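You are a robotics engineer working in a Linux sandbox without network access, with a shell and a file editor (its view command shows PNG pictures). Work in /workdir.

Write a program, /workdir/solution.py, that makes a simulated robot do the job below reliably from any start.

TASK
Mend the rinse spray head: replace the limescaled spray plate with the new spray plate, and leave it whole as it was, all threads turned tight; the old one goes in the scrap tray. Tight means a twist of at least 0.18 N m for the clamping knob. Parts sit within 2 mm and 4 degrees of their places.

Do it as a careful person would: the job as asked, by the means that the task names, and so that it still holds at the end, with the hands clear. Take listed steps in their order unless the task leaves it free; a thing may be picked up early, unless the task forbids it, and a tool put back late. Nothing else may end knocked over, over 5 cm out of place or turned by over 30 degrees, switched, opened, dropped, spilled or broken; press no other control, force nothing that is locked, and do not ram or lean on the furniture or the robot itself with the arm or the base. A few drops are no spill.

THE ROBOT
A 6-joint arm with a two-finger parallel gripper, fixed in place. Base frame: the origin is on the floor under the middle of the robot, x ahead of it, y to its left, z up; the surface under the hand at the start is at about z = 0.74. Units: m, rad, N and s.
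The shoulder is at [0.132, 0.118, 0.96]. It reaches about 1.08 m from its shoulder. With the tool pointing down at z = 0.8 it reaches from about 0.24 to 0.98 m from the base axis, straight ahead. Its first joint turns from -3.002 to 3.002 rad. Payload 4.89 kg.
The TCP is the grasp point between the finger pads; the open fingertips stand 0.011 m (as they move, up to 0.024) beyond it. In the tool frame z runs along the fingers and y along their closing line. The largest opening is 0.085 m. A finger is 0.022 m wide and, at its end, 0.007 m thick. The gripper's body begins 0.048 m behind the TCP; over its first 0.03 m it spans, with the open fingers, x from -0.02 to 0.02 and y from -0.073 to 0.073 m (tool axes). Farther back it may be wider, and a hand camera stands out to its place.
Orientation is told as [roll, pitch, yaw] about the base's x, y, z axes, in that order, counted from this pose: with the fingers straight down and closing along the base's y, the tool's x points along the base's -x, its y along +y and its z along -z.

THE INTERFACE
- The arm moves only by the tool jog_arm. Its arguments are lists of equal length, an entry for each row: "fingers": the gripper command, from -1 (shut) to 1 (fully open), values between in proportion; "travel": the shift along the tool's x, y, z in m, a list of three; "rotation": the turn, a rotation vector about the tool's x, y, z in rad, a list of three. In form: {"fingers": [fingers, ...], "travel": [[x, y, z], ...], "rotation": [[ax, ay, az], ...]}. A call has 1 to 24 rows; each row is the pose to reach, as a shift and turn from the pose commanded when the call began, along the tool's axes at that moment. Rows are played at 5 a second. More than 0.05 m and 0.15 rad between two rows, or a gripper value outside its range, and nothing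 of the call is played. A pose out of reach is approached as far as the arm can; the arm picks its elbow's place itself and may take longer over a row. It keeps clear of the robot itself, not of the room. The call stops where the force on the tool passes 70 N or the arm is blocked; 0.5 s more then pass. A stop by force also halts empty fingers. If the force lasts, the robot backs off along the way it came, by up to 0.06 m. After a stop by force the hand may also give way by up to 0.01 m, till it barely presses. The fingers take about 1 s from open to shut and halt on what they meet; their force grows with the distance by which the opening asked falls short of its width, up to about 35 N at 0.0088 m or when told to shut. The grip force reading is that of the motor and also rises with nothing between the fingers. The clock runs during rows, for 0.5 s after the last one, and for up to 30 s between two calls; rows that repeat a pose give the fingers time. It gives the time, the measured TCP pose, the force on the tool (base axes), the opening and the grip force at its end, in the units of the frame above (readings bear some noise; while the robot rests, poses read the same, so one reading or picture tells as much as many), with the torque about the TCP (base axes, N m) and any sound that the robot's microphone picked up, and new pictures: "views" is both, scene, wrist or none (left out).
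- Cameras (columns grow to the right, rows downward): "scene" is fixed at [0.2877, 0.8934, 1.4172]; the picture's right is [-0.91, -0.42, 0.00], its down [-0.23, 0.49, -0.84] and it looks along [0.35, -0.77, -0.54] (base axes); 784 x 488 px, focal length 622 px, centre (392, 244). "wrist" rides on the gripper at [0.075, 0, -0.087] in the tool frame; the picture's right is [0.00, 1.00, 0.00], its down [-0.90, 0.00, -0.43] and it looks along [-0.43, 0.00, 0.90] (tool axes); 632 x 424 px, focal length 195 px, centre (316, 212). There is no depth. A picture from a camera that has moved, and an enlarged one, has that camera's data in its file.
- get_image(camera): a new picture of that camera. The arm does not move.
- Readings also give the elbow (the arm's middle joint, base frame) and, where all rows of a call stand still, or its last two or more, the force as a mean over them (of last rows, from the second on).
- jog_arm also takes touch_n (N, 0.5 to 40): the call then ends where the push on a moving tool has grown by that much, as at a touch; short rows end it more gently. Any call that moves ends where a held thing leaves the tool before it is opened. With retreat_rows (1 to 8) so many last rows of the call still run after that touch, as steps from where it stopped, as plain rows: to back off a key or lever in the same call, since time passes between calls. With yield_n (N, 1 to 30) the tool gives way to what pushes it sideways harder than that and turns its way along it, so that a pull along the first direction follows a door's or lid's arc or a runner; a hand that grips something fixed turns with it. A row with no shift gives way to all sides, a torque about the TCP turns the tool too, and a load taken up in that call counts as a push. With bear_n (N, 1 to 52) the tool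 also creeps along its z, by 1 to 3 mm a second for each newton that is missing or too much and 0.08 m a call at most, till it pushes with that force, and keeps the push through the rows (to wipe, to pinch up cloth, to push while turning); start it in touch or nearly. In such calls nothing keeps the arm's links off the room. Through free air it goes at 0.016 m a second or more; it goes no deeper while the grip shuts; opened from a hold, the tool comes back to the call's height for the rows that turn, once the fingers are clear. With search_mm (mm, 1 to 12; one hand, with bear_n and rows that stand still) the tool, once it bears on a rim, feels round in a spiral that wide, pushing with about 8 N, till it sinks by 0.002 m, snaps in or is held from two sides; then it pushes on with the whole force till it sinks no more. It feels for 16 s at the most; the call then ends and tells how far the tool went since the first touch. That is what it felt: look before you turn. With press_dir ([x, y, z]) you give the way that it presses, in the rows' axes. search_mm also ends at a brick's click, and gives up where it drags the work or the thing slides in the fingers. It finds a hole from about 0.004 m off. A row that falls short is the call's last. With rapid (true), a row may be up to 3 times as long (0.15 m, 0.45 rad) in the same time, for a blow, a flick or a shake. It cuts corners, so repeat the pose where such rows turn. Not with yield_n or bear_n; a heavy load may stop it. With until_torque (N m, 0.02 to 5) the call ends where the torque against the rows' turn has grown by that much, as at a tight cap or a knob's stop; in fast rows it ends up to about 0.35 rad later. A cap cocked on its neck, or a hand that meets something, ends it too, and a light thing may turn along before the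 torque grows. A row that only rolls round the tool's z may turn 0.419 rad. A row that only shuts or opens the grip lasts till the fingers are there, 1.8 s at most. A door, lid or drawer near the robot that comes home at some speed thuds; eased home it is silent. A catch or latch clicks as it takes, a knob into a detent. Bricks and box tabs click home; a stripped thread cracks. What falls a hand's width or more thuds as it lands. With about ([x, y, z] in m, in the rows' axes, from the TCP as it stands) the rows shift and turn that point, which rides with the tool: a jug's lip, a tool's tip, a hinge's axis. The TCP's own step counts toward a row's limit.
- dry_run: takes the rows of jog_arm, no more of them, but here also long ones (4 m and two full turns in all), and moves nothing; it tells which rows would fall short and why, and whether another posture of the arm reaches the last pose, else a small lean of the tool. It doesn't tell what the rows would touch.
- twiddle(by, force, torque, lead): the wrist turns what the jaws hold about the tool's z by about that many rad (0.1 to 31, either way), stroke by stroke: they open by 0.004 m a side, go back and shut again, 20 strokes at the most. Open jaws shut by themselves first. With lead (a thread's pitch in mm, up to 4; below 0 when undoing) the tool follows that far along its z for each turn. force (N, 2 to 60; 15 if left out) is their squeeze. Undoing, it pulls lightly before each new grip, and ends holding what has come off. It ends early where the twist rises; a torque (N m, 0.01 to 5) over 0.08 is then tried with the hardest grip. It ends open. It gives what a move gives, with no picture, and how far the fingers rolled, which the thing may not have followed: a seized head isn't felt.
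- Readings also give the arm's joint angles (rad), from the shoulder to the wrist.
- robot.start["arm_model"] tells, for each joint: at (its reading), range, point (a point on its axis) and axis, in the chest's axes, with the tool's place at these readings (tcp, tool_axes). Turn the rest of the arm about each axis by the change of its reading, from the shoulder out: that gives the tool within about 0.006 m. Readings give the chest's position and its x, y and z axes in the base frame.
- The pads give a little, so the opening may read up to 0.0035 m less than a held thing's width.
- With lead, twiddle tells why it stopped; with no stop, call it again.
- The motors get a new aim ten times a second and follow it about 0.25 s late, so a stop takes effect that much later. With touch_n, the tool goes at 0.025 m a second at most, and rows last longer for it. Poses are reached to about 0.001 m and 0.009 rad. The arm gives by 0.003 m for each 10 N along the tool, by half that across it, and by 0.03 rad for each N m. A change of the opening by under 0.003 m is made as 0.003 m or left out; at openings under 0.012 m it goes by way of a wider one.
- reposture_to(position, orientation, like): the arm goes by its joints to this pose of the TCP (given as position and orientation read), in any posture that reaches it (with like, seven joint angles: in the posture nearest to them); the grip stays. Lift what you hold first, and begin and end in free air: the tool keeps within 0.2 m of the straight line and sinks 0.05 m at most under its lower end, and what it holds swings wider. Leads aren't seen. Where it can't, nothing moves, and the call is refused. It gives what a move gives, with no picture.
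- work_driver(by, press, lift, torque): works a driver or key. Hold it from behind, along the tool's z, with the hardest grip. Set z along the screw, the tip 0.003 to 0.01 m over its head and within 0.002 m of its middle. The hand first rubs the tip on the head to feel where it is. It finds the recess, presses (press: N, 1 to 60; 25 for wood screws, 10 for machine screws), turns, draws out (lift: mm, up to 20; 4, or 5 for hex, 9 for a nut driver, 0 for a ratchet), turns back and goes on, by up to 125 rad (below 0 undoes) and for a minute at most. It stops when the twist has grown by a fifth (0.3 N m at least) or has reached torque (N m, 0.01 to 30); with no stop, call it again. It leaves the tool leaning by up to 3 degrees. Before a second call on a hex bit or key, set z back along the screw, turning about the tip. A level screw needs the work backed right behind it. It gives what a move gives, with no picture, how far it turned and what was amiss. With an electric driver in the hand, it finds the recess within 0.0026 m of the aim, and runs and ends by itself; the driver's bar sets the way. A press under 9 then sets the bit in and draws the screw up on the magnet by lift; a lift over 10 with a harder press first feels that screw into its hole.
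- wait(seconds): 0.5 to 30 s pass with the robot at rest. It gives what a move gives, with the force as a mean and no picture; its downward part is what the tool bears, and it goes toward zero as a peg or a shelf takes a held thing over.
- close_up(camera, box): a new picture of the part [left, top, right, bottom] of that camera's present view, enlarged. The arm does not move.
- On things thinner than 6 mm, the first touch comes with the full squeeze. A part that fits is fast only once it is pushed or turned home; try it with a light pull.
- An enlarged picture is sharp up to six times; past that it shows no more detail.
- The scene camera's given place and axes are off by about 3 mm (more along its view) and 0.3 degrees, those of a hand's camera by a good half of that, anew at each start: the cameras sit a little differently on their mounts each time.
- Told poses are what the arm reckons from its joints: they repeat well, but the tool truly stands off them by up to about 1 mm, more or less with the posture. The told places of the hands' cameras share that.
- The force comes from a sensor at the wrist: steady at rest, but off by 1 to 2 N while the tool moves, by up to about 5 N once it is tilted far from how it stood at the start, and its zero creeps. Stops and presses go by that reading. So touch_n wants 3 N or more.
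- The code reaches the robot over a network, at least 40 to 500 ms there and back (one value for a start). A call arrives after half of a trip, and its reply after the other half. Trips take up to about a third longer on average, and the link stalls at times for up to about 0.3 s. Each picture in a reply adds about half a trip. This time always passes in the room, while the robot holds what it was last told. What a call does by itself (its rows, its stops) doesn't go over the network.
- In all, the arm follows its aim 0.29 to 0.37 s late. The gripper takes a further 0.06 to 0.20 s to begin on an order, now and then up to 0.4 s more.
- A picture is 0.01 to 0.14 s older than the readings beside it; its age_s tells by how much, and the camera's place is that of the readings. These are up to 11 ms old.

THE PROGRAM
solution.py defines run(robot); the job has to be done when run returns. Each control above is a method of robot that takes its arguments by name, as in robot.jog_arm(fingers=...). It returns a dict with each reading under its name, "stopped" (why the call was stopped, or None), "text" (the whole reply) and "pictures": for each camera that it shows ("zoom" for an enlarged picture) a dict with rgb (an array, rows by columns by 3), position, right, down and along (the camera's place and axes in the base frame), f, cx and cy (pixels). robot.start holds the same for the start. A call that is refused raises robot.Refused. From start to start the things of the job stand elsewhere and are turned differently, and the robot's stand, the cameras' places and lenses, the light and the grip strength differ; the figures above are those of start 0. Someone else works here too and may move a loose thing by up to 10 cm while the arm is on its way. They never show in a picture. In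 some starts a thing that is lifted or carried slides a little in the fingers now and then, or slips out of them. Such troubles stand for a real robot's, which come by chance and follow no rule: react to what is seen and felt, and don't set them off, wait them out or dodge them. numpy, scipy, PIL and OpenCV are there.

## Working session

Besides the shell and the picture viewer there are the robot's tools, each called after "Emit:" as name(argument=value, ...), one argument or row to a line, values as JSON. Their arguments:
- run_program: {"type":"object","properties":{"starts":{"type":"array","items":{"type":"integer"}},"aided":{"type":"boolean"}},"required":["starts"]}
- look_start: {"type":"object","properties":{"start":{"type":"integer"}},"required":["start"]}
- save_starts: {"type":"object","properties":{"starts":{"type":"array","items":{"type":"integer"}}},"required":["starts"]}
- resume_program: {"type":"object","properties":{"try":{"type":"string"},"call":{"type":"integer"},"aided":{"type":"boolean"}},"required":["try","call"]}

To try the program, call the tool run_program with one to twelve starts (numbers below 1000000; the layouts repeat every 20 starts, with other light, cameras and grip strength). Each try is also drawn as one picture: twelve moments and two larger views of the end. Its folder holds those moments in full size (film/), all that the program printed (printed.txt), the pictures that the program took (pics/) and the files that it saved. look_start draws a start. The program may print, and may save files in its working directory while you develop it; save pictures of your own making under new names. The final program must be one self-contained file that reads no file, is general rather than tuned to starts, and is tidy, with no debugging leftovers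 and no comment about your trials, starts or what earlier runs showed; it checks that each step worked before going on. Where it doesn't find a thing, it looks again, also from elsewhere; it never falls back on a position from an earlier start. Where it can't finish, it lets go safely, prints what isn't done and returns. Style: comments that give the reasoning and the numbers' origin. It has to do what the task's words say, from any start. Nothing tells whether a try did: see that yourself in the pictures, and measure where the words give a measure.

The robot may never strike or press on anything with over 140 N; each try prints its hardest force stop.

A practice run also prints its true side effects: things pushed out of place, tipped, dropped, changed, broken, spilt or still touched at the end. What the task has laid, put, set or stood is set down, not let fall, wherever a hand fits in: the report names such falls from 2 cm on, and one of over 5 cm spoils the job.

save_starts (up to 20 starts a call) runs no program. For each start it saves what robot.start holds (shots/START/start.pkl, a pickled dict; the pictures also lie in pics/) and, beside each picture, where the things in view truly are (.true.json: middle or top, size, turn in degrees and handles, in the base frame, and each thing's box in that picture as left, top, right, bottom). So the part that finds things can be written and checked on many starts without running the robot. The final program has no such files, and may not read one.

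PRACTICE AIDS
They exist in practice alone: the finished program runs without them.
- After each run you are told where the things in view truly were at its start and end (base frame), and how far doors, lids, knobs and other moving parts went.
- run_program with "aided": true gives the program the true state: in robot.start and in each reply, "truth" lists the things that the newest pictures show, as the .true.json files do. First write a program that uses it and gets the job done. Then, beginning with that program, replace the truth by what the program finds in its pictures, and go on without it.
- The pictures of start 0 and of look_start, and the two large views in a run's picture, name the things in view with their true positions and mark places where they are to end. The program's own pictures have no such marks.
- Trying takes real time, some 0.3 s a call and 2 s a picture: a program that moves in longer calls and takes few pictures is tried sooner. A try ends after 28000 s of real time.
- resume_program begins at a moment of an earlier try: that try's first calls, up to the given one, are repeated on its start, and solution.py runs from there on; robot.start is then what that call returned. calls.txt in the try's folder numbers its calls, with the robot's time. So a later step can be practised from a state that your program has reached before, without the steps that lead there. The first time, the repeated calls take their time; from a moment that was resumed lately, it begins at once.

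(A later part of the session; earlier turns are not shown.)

```bash
cd /workdir && wc -l src/*.py harness.py exp*.py && cat src/a_head.py src/b_vision.py
```

```text
   23 src/a_head.py
  356 src/b_vision.py
  121 src/c_find.py
  189 src/d_hand.py
  574 src/e_job.py
   55 harness.py
   32 exp1.py
   19 exp2.py
   22 exp3.py
   10 exp4.py
   30 exp5.py
 1431 total
"""Mend the rinse spray head: fit the new spray plate and scrap the limescaled one.

The head stands upright with a stud on its axis. Plate, guard and knob sit on
the stud in that order (steps 2 to 4 of the leaflet). The program takes off
knob and guard, parks them on the table, lays the old plate in the tray, and
builds the head up again with the new plate.

Lengths are in metres, angles in radians. A part's own frame has its origin in
the middle of its underside and z along its bore.
"""
from collections import namedtuple
from enum import IntEnum
from itertools import product

import cv2
import numpy as np
from scipy import ndimage
from scipy.optimize import least_squares
from scipy.spatial.transform import Rotation

UP = np.array([0.0, 0.0, 1.0])
NOMINAL_TABLE = 0.74        # from the task; only a first guess, the height is measured


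# ---------------------------------------------------------------- geometry

def turn(vector):
    return Rotation.from_rotvec(vector).as_matrix()


def wrap(angle, period=2 * np.pi):
    return (angle + period / 2) % period - period / 2


def circle(radius, z, count=48, centre=(0.0, 0.0)):
    """Points of a level circle and their outward directions."""
    angle = np.arange(count) * 2 * np.pi / count
    outward = np.stack([np.cos(angle), np.sin(angle), np.zeros(count)], axis=1)
    return outward * radius + [centre[0], centre[1], z], outward


def solid(profile, count=48):
    """Points on a solid of revolution, given as (radius, height) pairs."""
    return np.vstack([circle(radius, z, count)[0] for radius, z in profile])


class Pose(namedtuple("Pose", "origin axes")):
    @staticmethod
    def upright(origin, spin=0.0):
        return Pose(np.array(origin, float), turn(UP * spin))

    def place(self, points):
        return np.asarray(points) @ self.axes.T + self.origin

    def local(self, points):
        return (np.asarray(points) - self.origin) @ self.axes

    def carry(self, other):
        return Pose(self.place(other.origin), self.axes @ other.axes)

    def relative(self, other):
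        return Pose(self.local(other.origin), self.axes.T @ other.axes)

    @property
    def spin(self):
        return np.arctan2(self.axes[1, 0], self.axes[0, 0])

    @property
    def tilt(self):
        return np.arccos(np.clip(self.axes[2, 2], -1, 1))


# ---------------------------------------------------------------- pictures

Colour = IntEnum("Colour", "UNSEEN GREEN BLUE RED TAN DARK STEEL")


class View:
    """A picture with its camera. `mount` corrects the camera's told place, along its own axes."""

    def __init__(self, picture, mount=np.zeros(3), hidden=()):
        self.rgb = np.asarray(picture["rgb"], np.float32)
        self.told = Pose(np.array(picture["position"], float),
                         np.array([picture["right"], picture["down"], picture["along"]], float).T)
        self.f = picture["f"]
        self.centre = np.array([picture["cx"], picture["cy"]], float)
        self.size = np.array(self.rgb.shape[1::-1])
        self.hidden = list(hidden)      # convex bodies that stand in the way, as point sets
        self.channels = {}
        self.remount(mount)

    def remount(self, mount):
        self.camera = Pose(self.told.place(mount), self.told.axes)

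    def project(self, points):
        seen = self.camera.local(points)
        return self.centre + self.f * seen[..., :2] / np.maximum(seen[..., 2:], 1e-3)

    def pixels_per_metre(self, point):
        return self.f / self.camera.local(point)[2]

    def channel(self, name):
        """A measure of colour in grey levels. Being linear, it keeps a blurred edge in place."""
        if name not in self.channels:
            r, g, b = cv2.split(cv2.GaussianBlur(self.rgb, (0, 0), 0.8))
            self.channels[name] = {
                "green": lambda: g - np.maximum(r, b),
                "blue": lambda: b - np.maximum(r, g),
                "red": lambda: r - np.maximum(g, b),
                "tan": lambda: np.minimum(r, g) - b,
                "light": lambda: np.maximum(np.maximum(r, g), b),
            }[name]()
        return self.channels[name]

    def colours(self, points):
        """The colour seen at each point. Hues are taken as shares of the brightness, so that
        light and shade drop out; each limit is about half of what the thing itself shows."""
        light = self.channel("light")
        green, blue, red, tan = (self.channel(name) / (light + 10) for name in ("green", "blue", "red", "tan"))
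        table_light = np.median(light[green > 0.08]) if np.any(green > 0.08) else np.median(light)
        image = np.select([blue > 0.25, red > 0.3, light < 0.3 * table_light, green > 0.08,
                           light < 0.6 * table_light, tan > 0.15],
                          [Colour.BLUE, Colour.RED, Colour.DARK, Colour.GREEN, Colour.DARK, Colour.TAN],
                          Colour.STEEL)
        pixels = self.project(points)
        index = np.clip(pixels, 0, self.size - 1).astype(int)
        return np.where(self.shows(pixels), image[index[..., 1], index[..., 0]], Colour.UNSEEN)

    @staticmethod
    def sample(image, pixels):
        """Values between pixels; a pixel's middle lies half a step inside its corner."""
        return ndimage.map_coordinates(image, [pixels[..., 1] - 0.5, pixels[..., 0] - 0.5],
                                       order=1, mode="nearest")

    def shows(self, pixels, bodies=()):
        """Which pixels lie in the picture and behind none of the hiding bodies."""
        free = np.ones(self.rgb.shape[:2], np.uint8)
        for body in [*self.hidden, *bodies]:
            outline = np.clip(self.project(body), -2e4, 2e4).astype(np.int32)
            cv2.fillConvexPoly(free, cv2.convexHull(outline), 0)
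        inside = np.all((pixels >= 2) & (pixels < self.size - 2), axis=-1)
        index = np.clip(pixels, 0, self.size - 1).astype(int)
        return inside & (free[index[..., 1], index[..., 0]] > 0)


# ---------------------------------------------------------------- the parts

# An edge of a part: `channel` rises (sign +1) or falls (-1) along `outward`; sign 0 takes either.
# Without `outward`, the points are a convex body and the edge is its outline in the picture.
# `facing` is the least cosine between bore and line of sight at which it shows; below 0, it
# shows from underneath. `behind` lists the part's own bodies that may hide it.
Edge = namedtuple("Edge", "points outward channel sign facing behind", defaults=(0.0, ()))
ABOVE, BELOW = 0.15, -0.15      # a face is of no use within 9 degrees of edge-on

# `width` is where the fingers take the upright part and `tips` how high over its underside they
# end. `waist` is the height of its widest place. `period` is the turn after which its pattern
# repeats (None: no pattern is used).
Part = namedtuple("Part", "name colour radius height width tips waist period body edges")


def spoke_edges(z, facing):
    points, outward = [], []
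    for spoke in range(3):
        axes = turn(UP * spoke * 2 * np.pi / 3)
        for side in (-1, 1):
            for radius in np.linspace(0.012, 0.024, 7):
                points.append(axes @ [radius, side * 0.002, z])
                outward.append(axes @ [0, side, 0])
    return Edge(np.array(points), np.array(outward), "blue", -1, facing)


def jet_edges():
    """The plate's jets: 18 on an outer and 12 on an inner ring, both starting on its x axis."""
    centres = np.vstack([circle(0.0201, 0.004, 18)[0], circle(0.0137, 0.004, 12)[0]])
    jets = [circle(0.001, 0.004, 4, centre) for centre in centres]
    return Edge(np.vstack([jet[0] for jet in jets]), np.vstack([jet[1] for jet in jets]),
                "light", 1, ABOVE, (PLATE_HUB,))


# All sizes were measured in rectified close-ups of the parts.
KNOB_FLUTES = solid([(0.01385, 0.004), (0.01385, 0.017)])
KNOB_BUSH = solid([(0.007, 0.0), (0.007, 0.004)])      # of bright steel
GUARD_BODY = solid([(0.0295, 0.0), (0.0295, 0.0243), (0.028, 0.026)])
PLATE_DISC = solid([(0.0245, 0.0), (0.0245, 0.004)])
PLATE_HUB = solid([(0.0097, 0.004), (0.0097, 0.0165)])
PLATE_UNDERSIDE = [Edge(*circle(radius, 0.0), "light", 0, BELOW) for radius in (0.0245, 0.0035)]

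KNOB = Part("clamping knob", Colour.DARK, 0.014, 0.017, 0.028, 0.004, 0.0105, None,
            np.vstack([KNOB_FLUTES, KNOB_BUSH]), [
    Edge(KNOB_FLUTES, None, "light", 1, behind=(KNOB_BUSH,)),
    Edge(*circle(0.0032, 0.017, 24), "light", 1, ABOVE),
    Edge(KNOB_BUSH, None, "green", 1, behind=(KNOB_FLUTES,)),
    Edge(*circle(0.007, 0.0, 48), "light", -1, -0.7)])
GUARD = Part("spray guard", Colour.BLUE, 0.0295, 0.026, 0.059, 0.007, 0.013, 2 * np.pi / 3, GUARD_BODY, [
    Edge(GUARD_BODY, None, "blue", -1),
    Edge(*circle(0.0257, 0.026, 72), "blue", 1, ABOVE),
    Edge(*circle(0.009, 0.026, 24), "blue", -1, ABOVE),
    Edge(*circle(0.0035, 0.026, 16), "blue", 1, ABOVE),
    spoke_edges(0.026, ABOVE),
    Edge(*circle(0.0265, 0.0, 72), "blue", 1, BELOW),
    Edge(*circle(0.009, 0.018, 24), "blue", -1, -0.7),      # deep inside, so only from near the axis
    Edge(*circle(0.0035, 0.018, 16), "blue", 1, -0.7)])
NEW_PLATE = Part("new spray plate", Colour.STEEL, 0.0245, 0.016, 0.018, 0.0062, 0.002, np.pi / 3,
                 np.vstack([PLATE_DISC, PLATE_HUB]), [
    Edge(*circle(0.0245, 0.004, 60), "light", 0, ABOVE, (PLATE_HUB,)),
    Edge(*circle(0.0035, 0.016, 20), "light", 0, ABOVE),
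    jet_edges(), *PLATE_UNDERSIDE,
    Edge(*circle(0.0245, 0.004, 60), "light", 0, BELOW, (solid([(0.025, 0.0)]),))])
OLD_PLATE = NEW_PLATE._replace(name="limescaled spray plate", colour=Colour.TAN, period=None, edges=[
    Edge(PLATE_DISC, None, "tan", -1),
    Edge(*circle(0.0035, 0.016, 20), "light", 0, ABOVE), *PLATE_UNDERSIDE])

CLAMPED_GUARD = GUARD._replace(edges=[
    edge._replace(behind=(solid([(0.015, 0.026), (0.015, 0.044)]),)) for edge in GUARD.edges])

# Heights over the table of the parts' undersides on the assembled head, and of the stud's tip.
SEAT = {OLD_PLATE.name: 0.115, NEW_PLATE.name: 0.115, GUARD.name: 0.113, KNOB.name: 0.139}
STUD_TIP = 0.151
HEAD_TOP = SEAT[KNOB.name] + KNOB.height
# The head's outline as (radius, height): foot, lever, bowl, then guard and knob in their places.
HEAD_OUTLINE = [(0.058, 0.008), (0.044, 0.05), (0.034, 0.08), (0.03, 0.11), (0.03, 0.139), (0.014, HEAD_TOP)]
TRAY_SIDES = np.array([0.104, 0.132])
TRAY_RIM, TRAY_FLOOR = 0.025, 0.004


# ---------------------------------------------------------------- fitting a part to a picture

SURE = 0.55             # share of a part's edges that must show; the right part gives 0.7 to 1
FAINTEST_EDGE = 5.0     # grey levels across an edge; the smoothed grain makes about 2


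def outline(view, body, pose):
    """Points of a convex body spread evenly along its outline, and the outward directions there."""
    pixels = view.project(pose.place(body))
    ring = cv2.convexHull(np.float32(pixels), returnPoints=False)[:, 0]
    ring = np.append(ring, ring[0])
    sides = np.diff(pixels[ring], axis=0)
    ends = np.cumsum(np.hypot(*sides.T))
    count = int(np.clip(np.ptp(body[:, 0]) / 0.0004, 12, 72))      # small bodies weigh less
    places = (np.arange(count) + 0.5) / count * ends[-1]
    points = np.stack([np.interp(places, [0, *ends], column) for column in body[ring].T], axis=1)
    return points, sides[np.searchsorted(ends, places)][:, ::-1] * [1, -1]


def visible_edges(view, part, pose):
    """For each edge of the part: its visible points, their pixels and outward directions there."""
    for edge in part.edges:
        sight = pose.local(view.camera.origin) - edge.points.mean(axis=0)
        if np.sign(edge.facing) * sight[2] < abs(edge.facing) * np.linalg.norm(sight):
            continue
        if edge.outward is None:
            points, normal = outline(view, edge.points, pose)
            pixels = view.project(pose.place(points))
        else:
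            points, pixels = edge.points, view.project(pose.place(edge.points))
            tangent, away = (view.project(pose.place(points + 1e-4 * way)) - pixels
                             for way in (np.cross(UP, edge.outward), edge.outward))
            normal = tangent[:, ::-1] * [1, -1]
            normal *= np.sign(np.sum(normal * away, axis=1))[:, None]
        normal /= np.maximum(np.hypot(*normal.T), 1e-9)[:, None]
        keep = view.shows(pixels, [pose.place(body) for body in edge.behind])
        if keep.any():
            yield edge, points[keep], pixels[keep], normal[keep]


def edge_strength(view, edge, pixels, normal, half_step):
    image = view.channel(edge.channel)
    step = view.sample(image, pixels + normal * half_step) - view.sample(image, pixels - normal * half_step)
    return (step * edge.sign if edge.sign else np.abs(step)) / FAINTEST_EDGE


def align(view, part, poses, reach, pitch=0.0007):
    """Slide each pose level by up to `reach` to where the picture shows most of the part's edges,
    which brings it near enough for `refine`. Returns them, the best first. The usual pitch is
    under the jets' radius, so that no match is stepped over."""
    span = np.arange(-reach, reach + 1e-6, pitch)
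    shifts = np.stack([*np.meshgrid(span, span), np.zeros((len(span),) * 2)], axis=-1).reshape(-1, 3)
    results = []
    for pose in poses:
        half_step = max(1.0, 0.85 * pitch * view.pixels_per_metre(pose.origin))
        score, count = np.zeros(len(shifts)), 0
        for edge, points, _, normal in visible_edges(view, part, pose):
            pixels = view.project(pose.place(points) + shifts[:, None])
            score += np.clip(edge_strength(view, edge, pixels, normal, half_step) / 3, -0.5, 1).sum(axis=1)
            count += len(points)
        results.append((score.max() / max(count, 20), Pose(pose.origin + shifts[score.argmax()], pose.axes)))
    return [pose for _, pose in sorted(results, key=lambda result: -result[0])]


def match_edges(view, part, pose, reach):
    """Pair each visible edge point with the strongest step within `reach` across the edge."""
    scale = view.pixels_per_metre(pose.origin)
    offsets = np.linspace(-1, 1, 25) * max(reach * scale, 2.0)
    half_step = max(1.0, 0.0003 * scale)
    matches, expected = [], 0
    for edge, points, pixels, normal in visible_edges(view, part, pose):
        line = pixels + offsets[:, None, None] * normal
        strength = edge_strength(view, edge, line, normal, half_step)
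        peak = strength.argmax(axis=0)
        found = (strength.max(axis=0) > 1) & (peak > 0) & (peak < len(offsets) - 1)
        weight = np.maximum(strength - 0.7 * strength.max(axis=0), 1e-9)
        weight *= np.abs(offsets[:, None] - offsets[peak]) <= 2 * half_step
        shift = offsets @ weight / weight.sum(axis=0)
        matches.append((points[found], (pixels + shift[:, None] * normal)[found], normal[found]))
        expected += len(points)
    if not matches:
        return np.zeros((0, 3)), np.zeros((0, 2)), np.zeros((0, 2)), 0
    return (*(np.vstack(column) for column in zip(*matches)), expected)


def refine(view, part, pose, slack, frame=np.eye(3)):
    """Least-squares fit of a part's edges. `slack` tells how far the pose may be off: shifts
    along, and turns about, the axes of `frame`. Returns the pose and the share of its edge
    points that the picture confirms."""
    noise = 0.00015     # scatter of single edge points
    scale = view.pixels_per_metre(pose.origin)

    def moved(x):
        x = x * slack
        return Pose(pose.origin + frame @ x[:3], turn(frame @ x[3:]) @ pose.axes)

    def misses(x, points, pixels, normal):
        return np.sum((view.project(moved(x).place(points)) - pixels) * normal, axis=1) / scale

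    def cost(x, *match):
        # Stray points count little; neighbouring points err alike, so all count as 30.
        error = misses(x, *match) / noise
        worth = min(1.0, 30 / max(len(error), 1))
        return np.concatenate([np.sign(error) * np.sqrt(2 * worth * np.log1p(error ** 2 / 2)), x])

    x = np.zeros(6)
    for reach in (0.002, 0.0014, 0.001, 0.0007, 0.0007):
        *match, expected = match_edges(view, part, moved(x), reach)
        x = least_squares(cost, x, args=match, max_nfev=20).x
    confirmed = np.sum(np.abs(misses(x, *match)) < max(0.00045, 1.0 / scale))
    return moved(x), confirmed / max(expected, 20)


STANDING = np.array([0.005, 0.005, 0.0003, 0.002, 0.002, 0.3])     # upright, at a known height
UPRIGHT = np.array([0.005, 0.005, 0.01, 0.002, 0.002, 0.3])        # upright, height unknown
LOOSE = np.array([0.005, 0.005, 0.01, 0.1, 0.1, 0.3])              # height and tilt unknown


def fit(view, part, guess, reach, slack=STANDING):
    """The pose of a part that lies within `reach` of `guess`, and the share of edges confirmed."""
    spins = np.arange(-part.period / 2, part.period / 2, np.radians(4)) if part.period else (0.0,)
    rings = part._replace(edges=part.edges[:2] + [edge for edge in part.edges[2:] if edge.facing <= 0])
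    rough = align(view, rings, [guess], reach)[0]
    turned = [Pose(rough.origin, rough.axes @ turn(UP * spin)) for spin in spins]
    return refine(view, part, align(view, part, turned, 0.0014)[0], slack)


def lowest(part, pose):
    return pose.place(part.body)[:, 2].min()


def resting(part, spot, tilt, bearing):
    """The pose of a part that touches the ground with its waist over a spot."""
    axes = turn(UP * bearing) @ turn([0, tilt, 0])
    pose = Pose(spot - axes[:, 2] * part.waist, axes)
    return Pose(pose.origin + UP * (spot[2] - lowest(part, pose)), axes)


def fit_tilted(view, part, spot, reach, tilts):
    """The best fit of a part that lies near a spot, tilted any way by one of `tilts` (degrees)."""
    poses = [resting(part, spot, tilt, bearing) for tilt in np.radians(tilts)
             for bearing in np.linspace(0, 2 * np.pi, int(24 * np.sin(tilt)) + 1, endpoint=False)]
    return max((fit(view, part, pose, 0.002, LOOSE) for pose in align(view, part, poses, reach, 0.0014)[:6]),
               key=lambda result: result[1])


def fit_any_way(view, part, guess, reach):
    """Like `fit`, for a part that may have fallen over. On a flat top it stands, or lies on its
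    side, on the edges of hub and disc, or upside down. Failing that, it leans on something."""
    standing, share = fit(view, part, guess, reach)
    fallen, its_share = fit_tilted(view, part, guess.origin, reach, (90, 143, 180))
    if max(share, its_share) < SURE:
        return fit_tilted(view, part, guess.origin, reach, (12, 28, 45, 65, 110, 125, 163))
    return (fallen, its_share) if its_share > share + 0.03 else (standing, share)
```

```bash
cd /workdir && cat src/c_find.py
```

```text
# ---------------------------------------------------------------- the table from above

CELL = 0.0025       # about one pixel of the hand camera from its lookout


def level_grid(centre, span):
    steps = np.arange(-span, span + CELL / 2, CELL)
    return centre + np.stack([*np.meshgrid(steps, steps), np.zeros((len(steps),) * 2)], axis=-1)


def ring_share(mask, inner, outer):
    """For each cell, the share of set cells between two distances from it."""
    steps = np.arange(-np.ceil(outer / CELL), np.ceil(outer / CELL) + 1) * CELL
    distance = np.hypot(*np.meshgrid(steps, steps))
    ring = np.float32((distance >= inner) & (distance <= outer))
    return cv2.filter2D(np.float32(mask), -1, ring / ring.sum(), borderType=cv2.BORDER_CONSTANT)


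def peaks(grid, score, floor, count=3):
    """The best cells that score over `floor`, at least 4 cm apart."""
    found = []
    while len(found) < count and score.max() > floor:
        found.append(grid[np.unravel_index(score.argmax(), score.shape)])
        score = score * (np.linalg.norm(grid - found[-1], axis=-1) > 0.04)
    return found


def within_reach(points):
    """The tool reaches 0.24 to 0.98 m from the base axis; some of that is left for turning."""
    distance = np.hypot(points[..., 0], points[..., 1])
    return (distance > 0.3) & (distance < 0.93)


def head_candidates(view):
    """Places where the head may stand: a blue rim at the guard's height, a dark knob over it
    and green table round its foot. The leaflet's drawings of it have white round them."""
    grid = level_grid(UP * NOMINAL_TABLE, 0.95)
    blue = view.colours(grid + UP * SEAT[KNOB.name]) == Colour.BLUE
    rim = ring_share(blue, 0.025, 0.030) - ring_share(blue, 0.036, 0.046)
    knob = ring_share(view.colours(grid + UP * HEAD_TOP) == Colour.DARK, 0, 0.011)
    table = ring_share(view.colours(grid) == Colour.GREEN, 0.07, 0.12)
    return peaks(grid, rim * knob * table * within_reach(grid), 0.03)


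class Table:
    """The table round the head, as the colour last seen in each cell."""

    def __init__(self, head):
        self.head = head
        self.grid = level_grid(head, 0.4)
        self.colour = np.full(self.grid.shape[:2], Colour.UNSEEN)
        self.foot = self.distance(head) < HEAD_OUTLINE[0][0] + CELL     # until seen to be table

    def update(self, view):
        seen = view.colours(self.grid)
        sight = view.camera.origin - self.grid
        # In a flat view low things would seem to cover much of the table behind them.
        steep = np.hypot(sight[..., 0], sight[..., 1]) < 1.2 * sight[..., 2]
        self.colour = np.where(steep & (seen != Colour.UNSEEN), seen, self.colour)
        self.foot &= self.colour != Colour.GREEN

    def distance(self, point):
        return np.linalg.norm((self.grid - point)[..., :2], axis=-1)

    def candidates(self, part):
        """Patches of the part's colour and size that have table or tray beside them."""
        own = (self.colour == part.colour) & ~self.foot
        around = part.radius + 0.008, part.radius + 0.018
        score = ring_share(own, 0, part.radius) - ring_share(own, *around)
        ground = ring_share(np.isin(self.colour, (Colour.GREEN, Colour.RED)), *around) > 0.2
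        return peaks(self.grid, score * ground * within_reach(self.grid), 0.2)

    def room(self):
        """Each cell's distance from the nearest one that is not bare table."""
        return ndimage.distance_transform_edt(ndimage.median_filter(self.colour == Colour.GREEN, 3)) * CELL

    def free_spot(self):
        """Bare table with room for the fingers, a gripper's width from the head but no farther."""
        score = np.minimum(self.room(), 0.07) - 0.15 * np.abs(self.distance(self.head) - 0.13)
        usable = within_reach(self.grid) & (self.distance(self.head) > 0.1)
        return self.grid[np.unravel_index(np.where(usable, score, -1).argmax(), score.shape)]

    def is_free(self, spot, radius):
        return self.room()[self.distance(spot) < 2 * CELL].max() > radius

    def tray_cells(self):
        """The largest red patch, with whatever lies in it."""
        labels, count = ndimage.label(self.colour == Colour.RED)
        cells = np.zeros(labels.shape, np.uint8)
        if count:
            patch = np.uint8(labels == 1 + np.bincount(labels.ravel())[1:].argmax())
            cv2.fillConvexPoly(cells, cv2.convexHull(cv2.findNonZero(patch)), 1)
        return cells > 0

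    def obstacles(self, but, radius):
        """Points on top of all that stands near a place, leaving out the part that lies there.
        Whatever is not bare table or the tray's floor is taken as high as the guard. Except on
        the robot's side of the head, it may also be the leaflet, which rises by 1.4 in 1."""
        tray = self.tray_cells()
        floor = ndimage.distance_transform_edt(tray) * CELL > 0.01
        depth = ndimage.distance_transform_edt(~(ndimage.median_filter(self.colour == Colour.GREEN, 3) | floor))
        behind = self.distance(np.zeros(3)) > np.linalg.norm(self.head[:2]) - 0.08
        height = np.clip(1.4 * depth * CELL * behind, GUARD.height, 0.27)
        distance = self.distance(but)
        step = np.where(distance < 0.1, 2, 6)       # far off, fewer points will do
        chosen = np.all(np.indices(step.shape) % step == 0, axis=0) & (distance < 0.4)
        chosen &= (depth > 0) & (tray | (distance > radius)) & (self.distance(self.head) > HEAD_OUTLINE[0][0])
        return np.vstack([self.grid[chosen] + np.outer(height[chosen], UP), self.head + solid(HEAD_OUTLINE)])


def tray_outline(view, near):
    """Middle, axes and sides of the red patch that a picture shows at the rim's height."""
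    grid = level_grid(near + UP * TRAY_RIM, 0.25)
    labels, count = ndimage.label(ndimage.median_filter(view.colours(grid) == Colour.RED, 3))
    if count == 0:
        return None
    cells = grid[labels == 1 + np.bincount(labels.ravel())[1:].argmax()]
    middle, sides, angle = cv2.minAreaRect(np.float32(cells[:, :2]))
    return Pose.upright([*middle, near[2]], np.radians(angle)), np.array(sides)
```

```bash
cd /workdir && cat src/d_hand.py
```

```text
# ---------------------------------------------------------------- the arm

FINGERS_DOWN = np.diag([-1.0, 1.0, -1.0])   # the tool's axes at orientation [0, 0, 0]
FULL_OPENING = 0.085
WRIST_LIMIT = 2.8       # of the last joint's 3.05 rad, the rest is margin
OUT_OF_REACH = "fell short of its aim"      # the robot does not count that as a stop
LEAN_RANGE = (-0.8, 0.7)    # with the fingertips on the table, camera and body still clear it by 1 cm
GENTLY = {"speed": 0.015, "touch_n": 4}     # short rows, and a stop just over the sensor's drift


def tip_length(opening):
    """How far the fingertips stand beyond the TCP. Each finger swings on a 57.5 mm link,
    which gives the stated 11 mm when open and 24 mm when shut."""
    return np.sqrt(0.0575 ** 2 - (opening / 2 - 0.0055) ** 2) - 0.033


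def attitude(yaw, lean=0.0):
    """Tool axes for a yaw and a lean about the closing line (positive lowers the camera)."""
    return turn(UP * yaw) @ turn([0, -lean, 0]) @ FINGERS_DOWN


def box(x, y, z):
    return np.array([[a, b, c] for a in x for b in y for c in z])


def finger_bodies(opening):
    """Convex bodies round each finger's pad, back and links, in the tool's frame."""
    half, tip = opening / 2, tip_length(opening)
    for side in (-1, 1):
        yield box((-0.012, 0.012), (side * (half - 0.0012), side * (half + 0.008)), (tip - 0.04, tip + 0.0005))
        yield box((-0.009, 0.009), (side * half, side * (half + 0.016)), (tip - 0.04, tip - 0.002))
        yield np.vstack([box((-0.016, 0.016), (side * half, side * (half + 0.03)), (tip - 0.034,)),
                         box((-0.021, 0.021), (side * 0.005, side * 0.075), (-0.06,))])
    yield np.vstack([box((-0.021, 0.021), (-0.04, 0.04), (-0.047,)), box((-0.04, 0.036), (-0.04, 0.04), (-0.07,))])


def clearance(tool, opening, points):
    """The least distance of the points from gripper and wrist, up to the 2 cm that are plenty."""
    half, tip = opening / 2, tip_length(opening)
    # Least x, greatest x, greatest |y| and greatest z of: pads, their backs, inner and outer links,
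    # the round body (as two boxes), the camera, the box opposite it, and the wrist however turned.
    boxes = np.array([(-0.012, 0.012, half + 0.008, tip), (-0.009, 0.009, half + 0.016, tip - 0.002),
                      (-0.02, 0.02, half + 0.032, tip - 0.034), (-0.02, 0.02, 0.073, -0.04),
                      (-0.04, 0.04, 0.022, -0.07), (-0.032, 0.032, 0.035, -0.07),
                      (0.0, 0.10, 0.02, -0.07), (-0.062, 0.0, 0.025, -0.08), (-0.15, 0.15, 0.15, -0.22)])
    x, y, z = tool.local(points).T[..., None]
    gaps = np.array([np.maximum(boxes[:, 0] - x, x - boxes[:, 1]), np.abs(y) - boxes[:, 2], z - boxes[:, 3]])
    return np.min(np.linalg.norm(np.maximum(gaps, 0), axis=0) + np.minimum(gaps.max(axis=0), 0), initial=0.02)


def righting_lean(grip):
    """The lean of the hand at which a part, held at `grip`, has its bore pointing up."""
    return np.arctan2(-grip.axes[0, 2], -grip.axes[2, 2])


class Hand:
    """The gripper and its camera, moved in the base frame.

    Rows count from the commanded pose, and the arm lands some 0.5 mm beside it, anew with
    each move. So moves start from `aim`, a running estimate of the commanded pose, while
    pictures and grips go by the measured `pose`."""

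    def __init__(self, robot):
        self.robot = robot
        self.now = robot.start
        self.aim = self.pose
        self.opening = FULL_OPENING         # as commanded
        self.mount = np.zeros(3)            # correction of the hand camera
        self.lens = View(robot.start["pictures"]["wrist"])
        self.lens_on_tool = self.pose.relative(self.lens.told)
        self.first_axis = np.array(robot.start["arm_model"]["point"][0])[:2]

    @property
    def pose(self):
        axes = Rotation.from_euler("xyz", self.now["orientation"]).as_matrix() @ FINGERS_DOWN
        return Pose(np.array(self.now["position"]), axes)

    @property
    def height(self):
        return self.now["position"][2]

    @property
    def width(self):
        return self.now["width"]

    @property
    def twist(self):
        """The torque against a clockwise turn."""
        return self.now["ft_torque"][2]

    @property
    def wrist(self):
        return self.now["joint angles"][-1]

    @property
    def yaw(self):
        """The tool's yaw, unwrapped so that a turn between two yaws stays in the joint's range."""
        rough = self.now["joint angles"][0] - self.wrist
        closing = self.aim.axes[:, 1]
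        return rough + wrap(np.arctan2(-closing[0], closing[1]) - rough)

    @property
    def lean(self):
        along = turn(-UP * self.yaw) @ self.aim.axes[:, 2]
        return np.arctan2(along[0], -along[2])

    def mid_yaw(self, point):
        """The yaw that puts the last joint in mid-range over a point. It equals the first
        joint's angle: the point's bearing, less what the wrist's 134 mm side offset takes."""
        x, y = np.asarray(point)[:2] - self.first_axis
        return np.arctan2(y, x) - np.arcsin(min(1.0, 0.134 / np.hypot(x, y)))

    def reaches(self, tool, yaw):
        """Whether the wrist, 0.28 behind the TCP, is clear of the robot's stand, within the
        arm's length and within the last joint's range."""
        wrist = tool.place([0, 0, -0.28])
        return 0.27 < np.linalg.norm(wrist[:2] - self.first_axis) < 0.88 and abs(yaw - self.mid_yaw(wrist)) < 2.7

    def jog(self, travel, rotation, trust=0.0, **options):
        """Play rows; returns why the arm stopped short, or None. `trust` is the share by
        which the estimate of the commanded pose is drawn to the reading."""
        fingers = 2 * self.opening / FULL_OPENING - 1
        self.now = self.robot.jog_arm(fingers=[fingers] * len(travel), travel=np.asarray(travel).tolist(),
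                                      rotation=np.asarray(rotation).tolist(), **options)
        end = self.aim.carry(Pose(travel[-1], turn(rotation[-1])))
        off = end.relative(self.pose)
        askew = Rotation.from_matrix(off.axes).as_rotvec()
        stopped = self.now["stopped"]
        if "bear_n" not in options and (np.linalg.norm(off.origin) > 0.005 or np.linalg.norm(askew) > 0.08):
            stopped = stopped or OUT_OF_REACH
        if stopped or "bear_n" in options:
            trust = 1.0
        self.aim = end.carry(Pose(off.origin * trust, turn(askew * trust)))
        return stopped

    def move(self, to, yaw=None, lean=None, speed=0.2, **options):
        """Go straight to a pose; returns why the arm stopped short, or None."""
        yaw0, lean0, start = self.yaw, self.lean, self.aim
        swing = 0.0 if yaw is None else yaw - yaw0
        dip = 0.0 if lean is None else lean - lean0
        askew = Rotation.from_matrix(attitude(yaw0, lean0).T @ start.axes).as_rotvec()
        rows = int(max(1, np.ceil(np.linalg.norm(to - start.origin) / (speed * 0.2)),
                       np.ceil((np.hypot(swing, dip) + np.linalg.norm(askew)) / 0.135)))
        # 22 rows at most keep a call's turn under half a circle, where rotation vectors flip.
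        for shares in np.array_split(np.arange(1, rows + 1) / rows, np.ceil(rows / 22)):
            axes = [attitude(yaw0 + s * swing, lean0 + s * dip) @ turn(askew * (1 - s)) for s in shares]
            stopped = self.jog(self.aim.local(start.origin + np.outer(shares, to - start.origin)),
                               Rotation.from_matrix(self.aim.axes.T @ np.array(axes)).as_rotvec(), 0.2, **options)
            if stopped:
                return stopped
        return None

    def move_to_height(self, height, **options):
        return self.move(np.array([*self.aim.origin[:2], height]), **options)

    def roll(self, angle, step=0.41, **options):
        """Turn about the tool's z; positive is clockwise from above, which tightens."""
        rows = int(np.clip(np.ceil(abs(angle) / step), 1, 24))
        return self.jog(np.zeros((rows, 3)), np.outer(np.arange(1, rows + 1) / rows, UP * angle), **options)

    def stay(self, rows=2, **options):
        return self.jog(np.zeros((rows, 3)), np.zeros((rows, 3)), **options)

    def set_opening(self, opening):
        self.opening = opening
        self.stay()

    def view(self, picture):
        """The camera's told place wanders by a millimetre against the TCP's as the wrist turns.
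        It is the fingers that are to be aimed, so the place is reckoned from the TCP."""
        pose = self.pose
        return View({**picture, "position": pose.place(self.lens_on_tool.origin)}, self.mount,
                    [pose.place(body) for body in finger_bodies(self.width)])

    def look(self):
        return self.view(self.robot.get_image(camera="wrist")["pictures"]["wrist"])

    def look_closely(self, points, margin=0.008):
        """A close-up that takes in the points and a margin round them."""
        self.lens.camera = self.pose.carry(self.lens_on_tool)
        pixels, size = self.lens.project(points), self.lens.size
        low, high = pixels.min(axis=0), pixels.max(axis=0)
        needed = high - low + 2 * margin * self.lens.pixels_per_metre(np.mean(points, axis=0))
        extent = size * np.clip(np.max(needed / size), 1 / 6, 1)    # sharp up to six times
        corner = np.clip((low + high - extent) / 2, 0, size - extent)
        frame = [int(value) for value in (*corner, *(corner + extent))]
        return self.view(self.robot.close_up(camera="wrist", box=frame)["pictures"]["zoom"])
```

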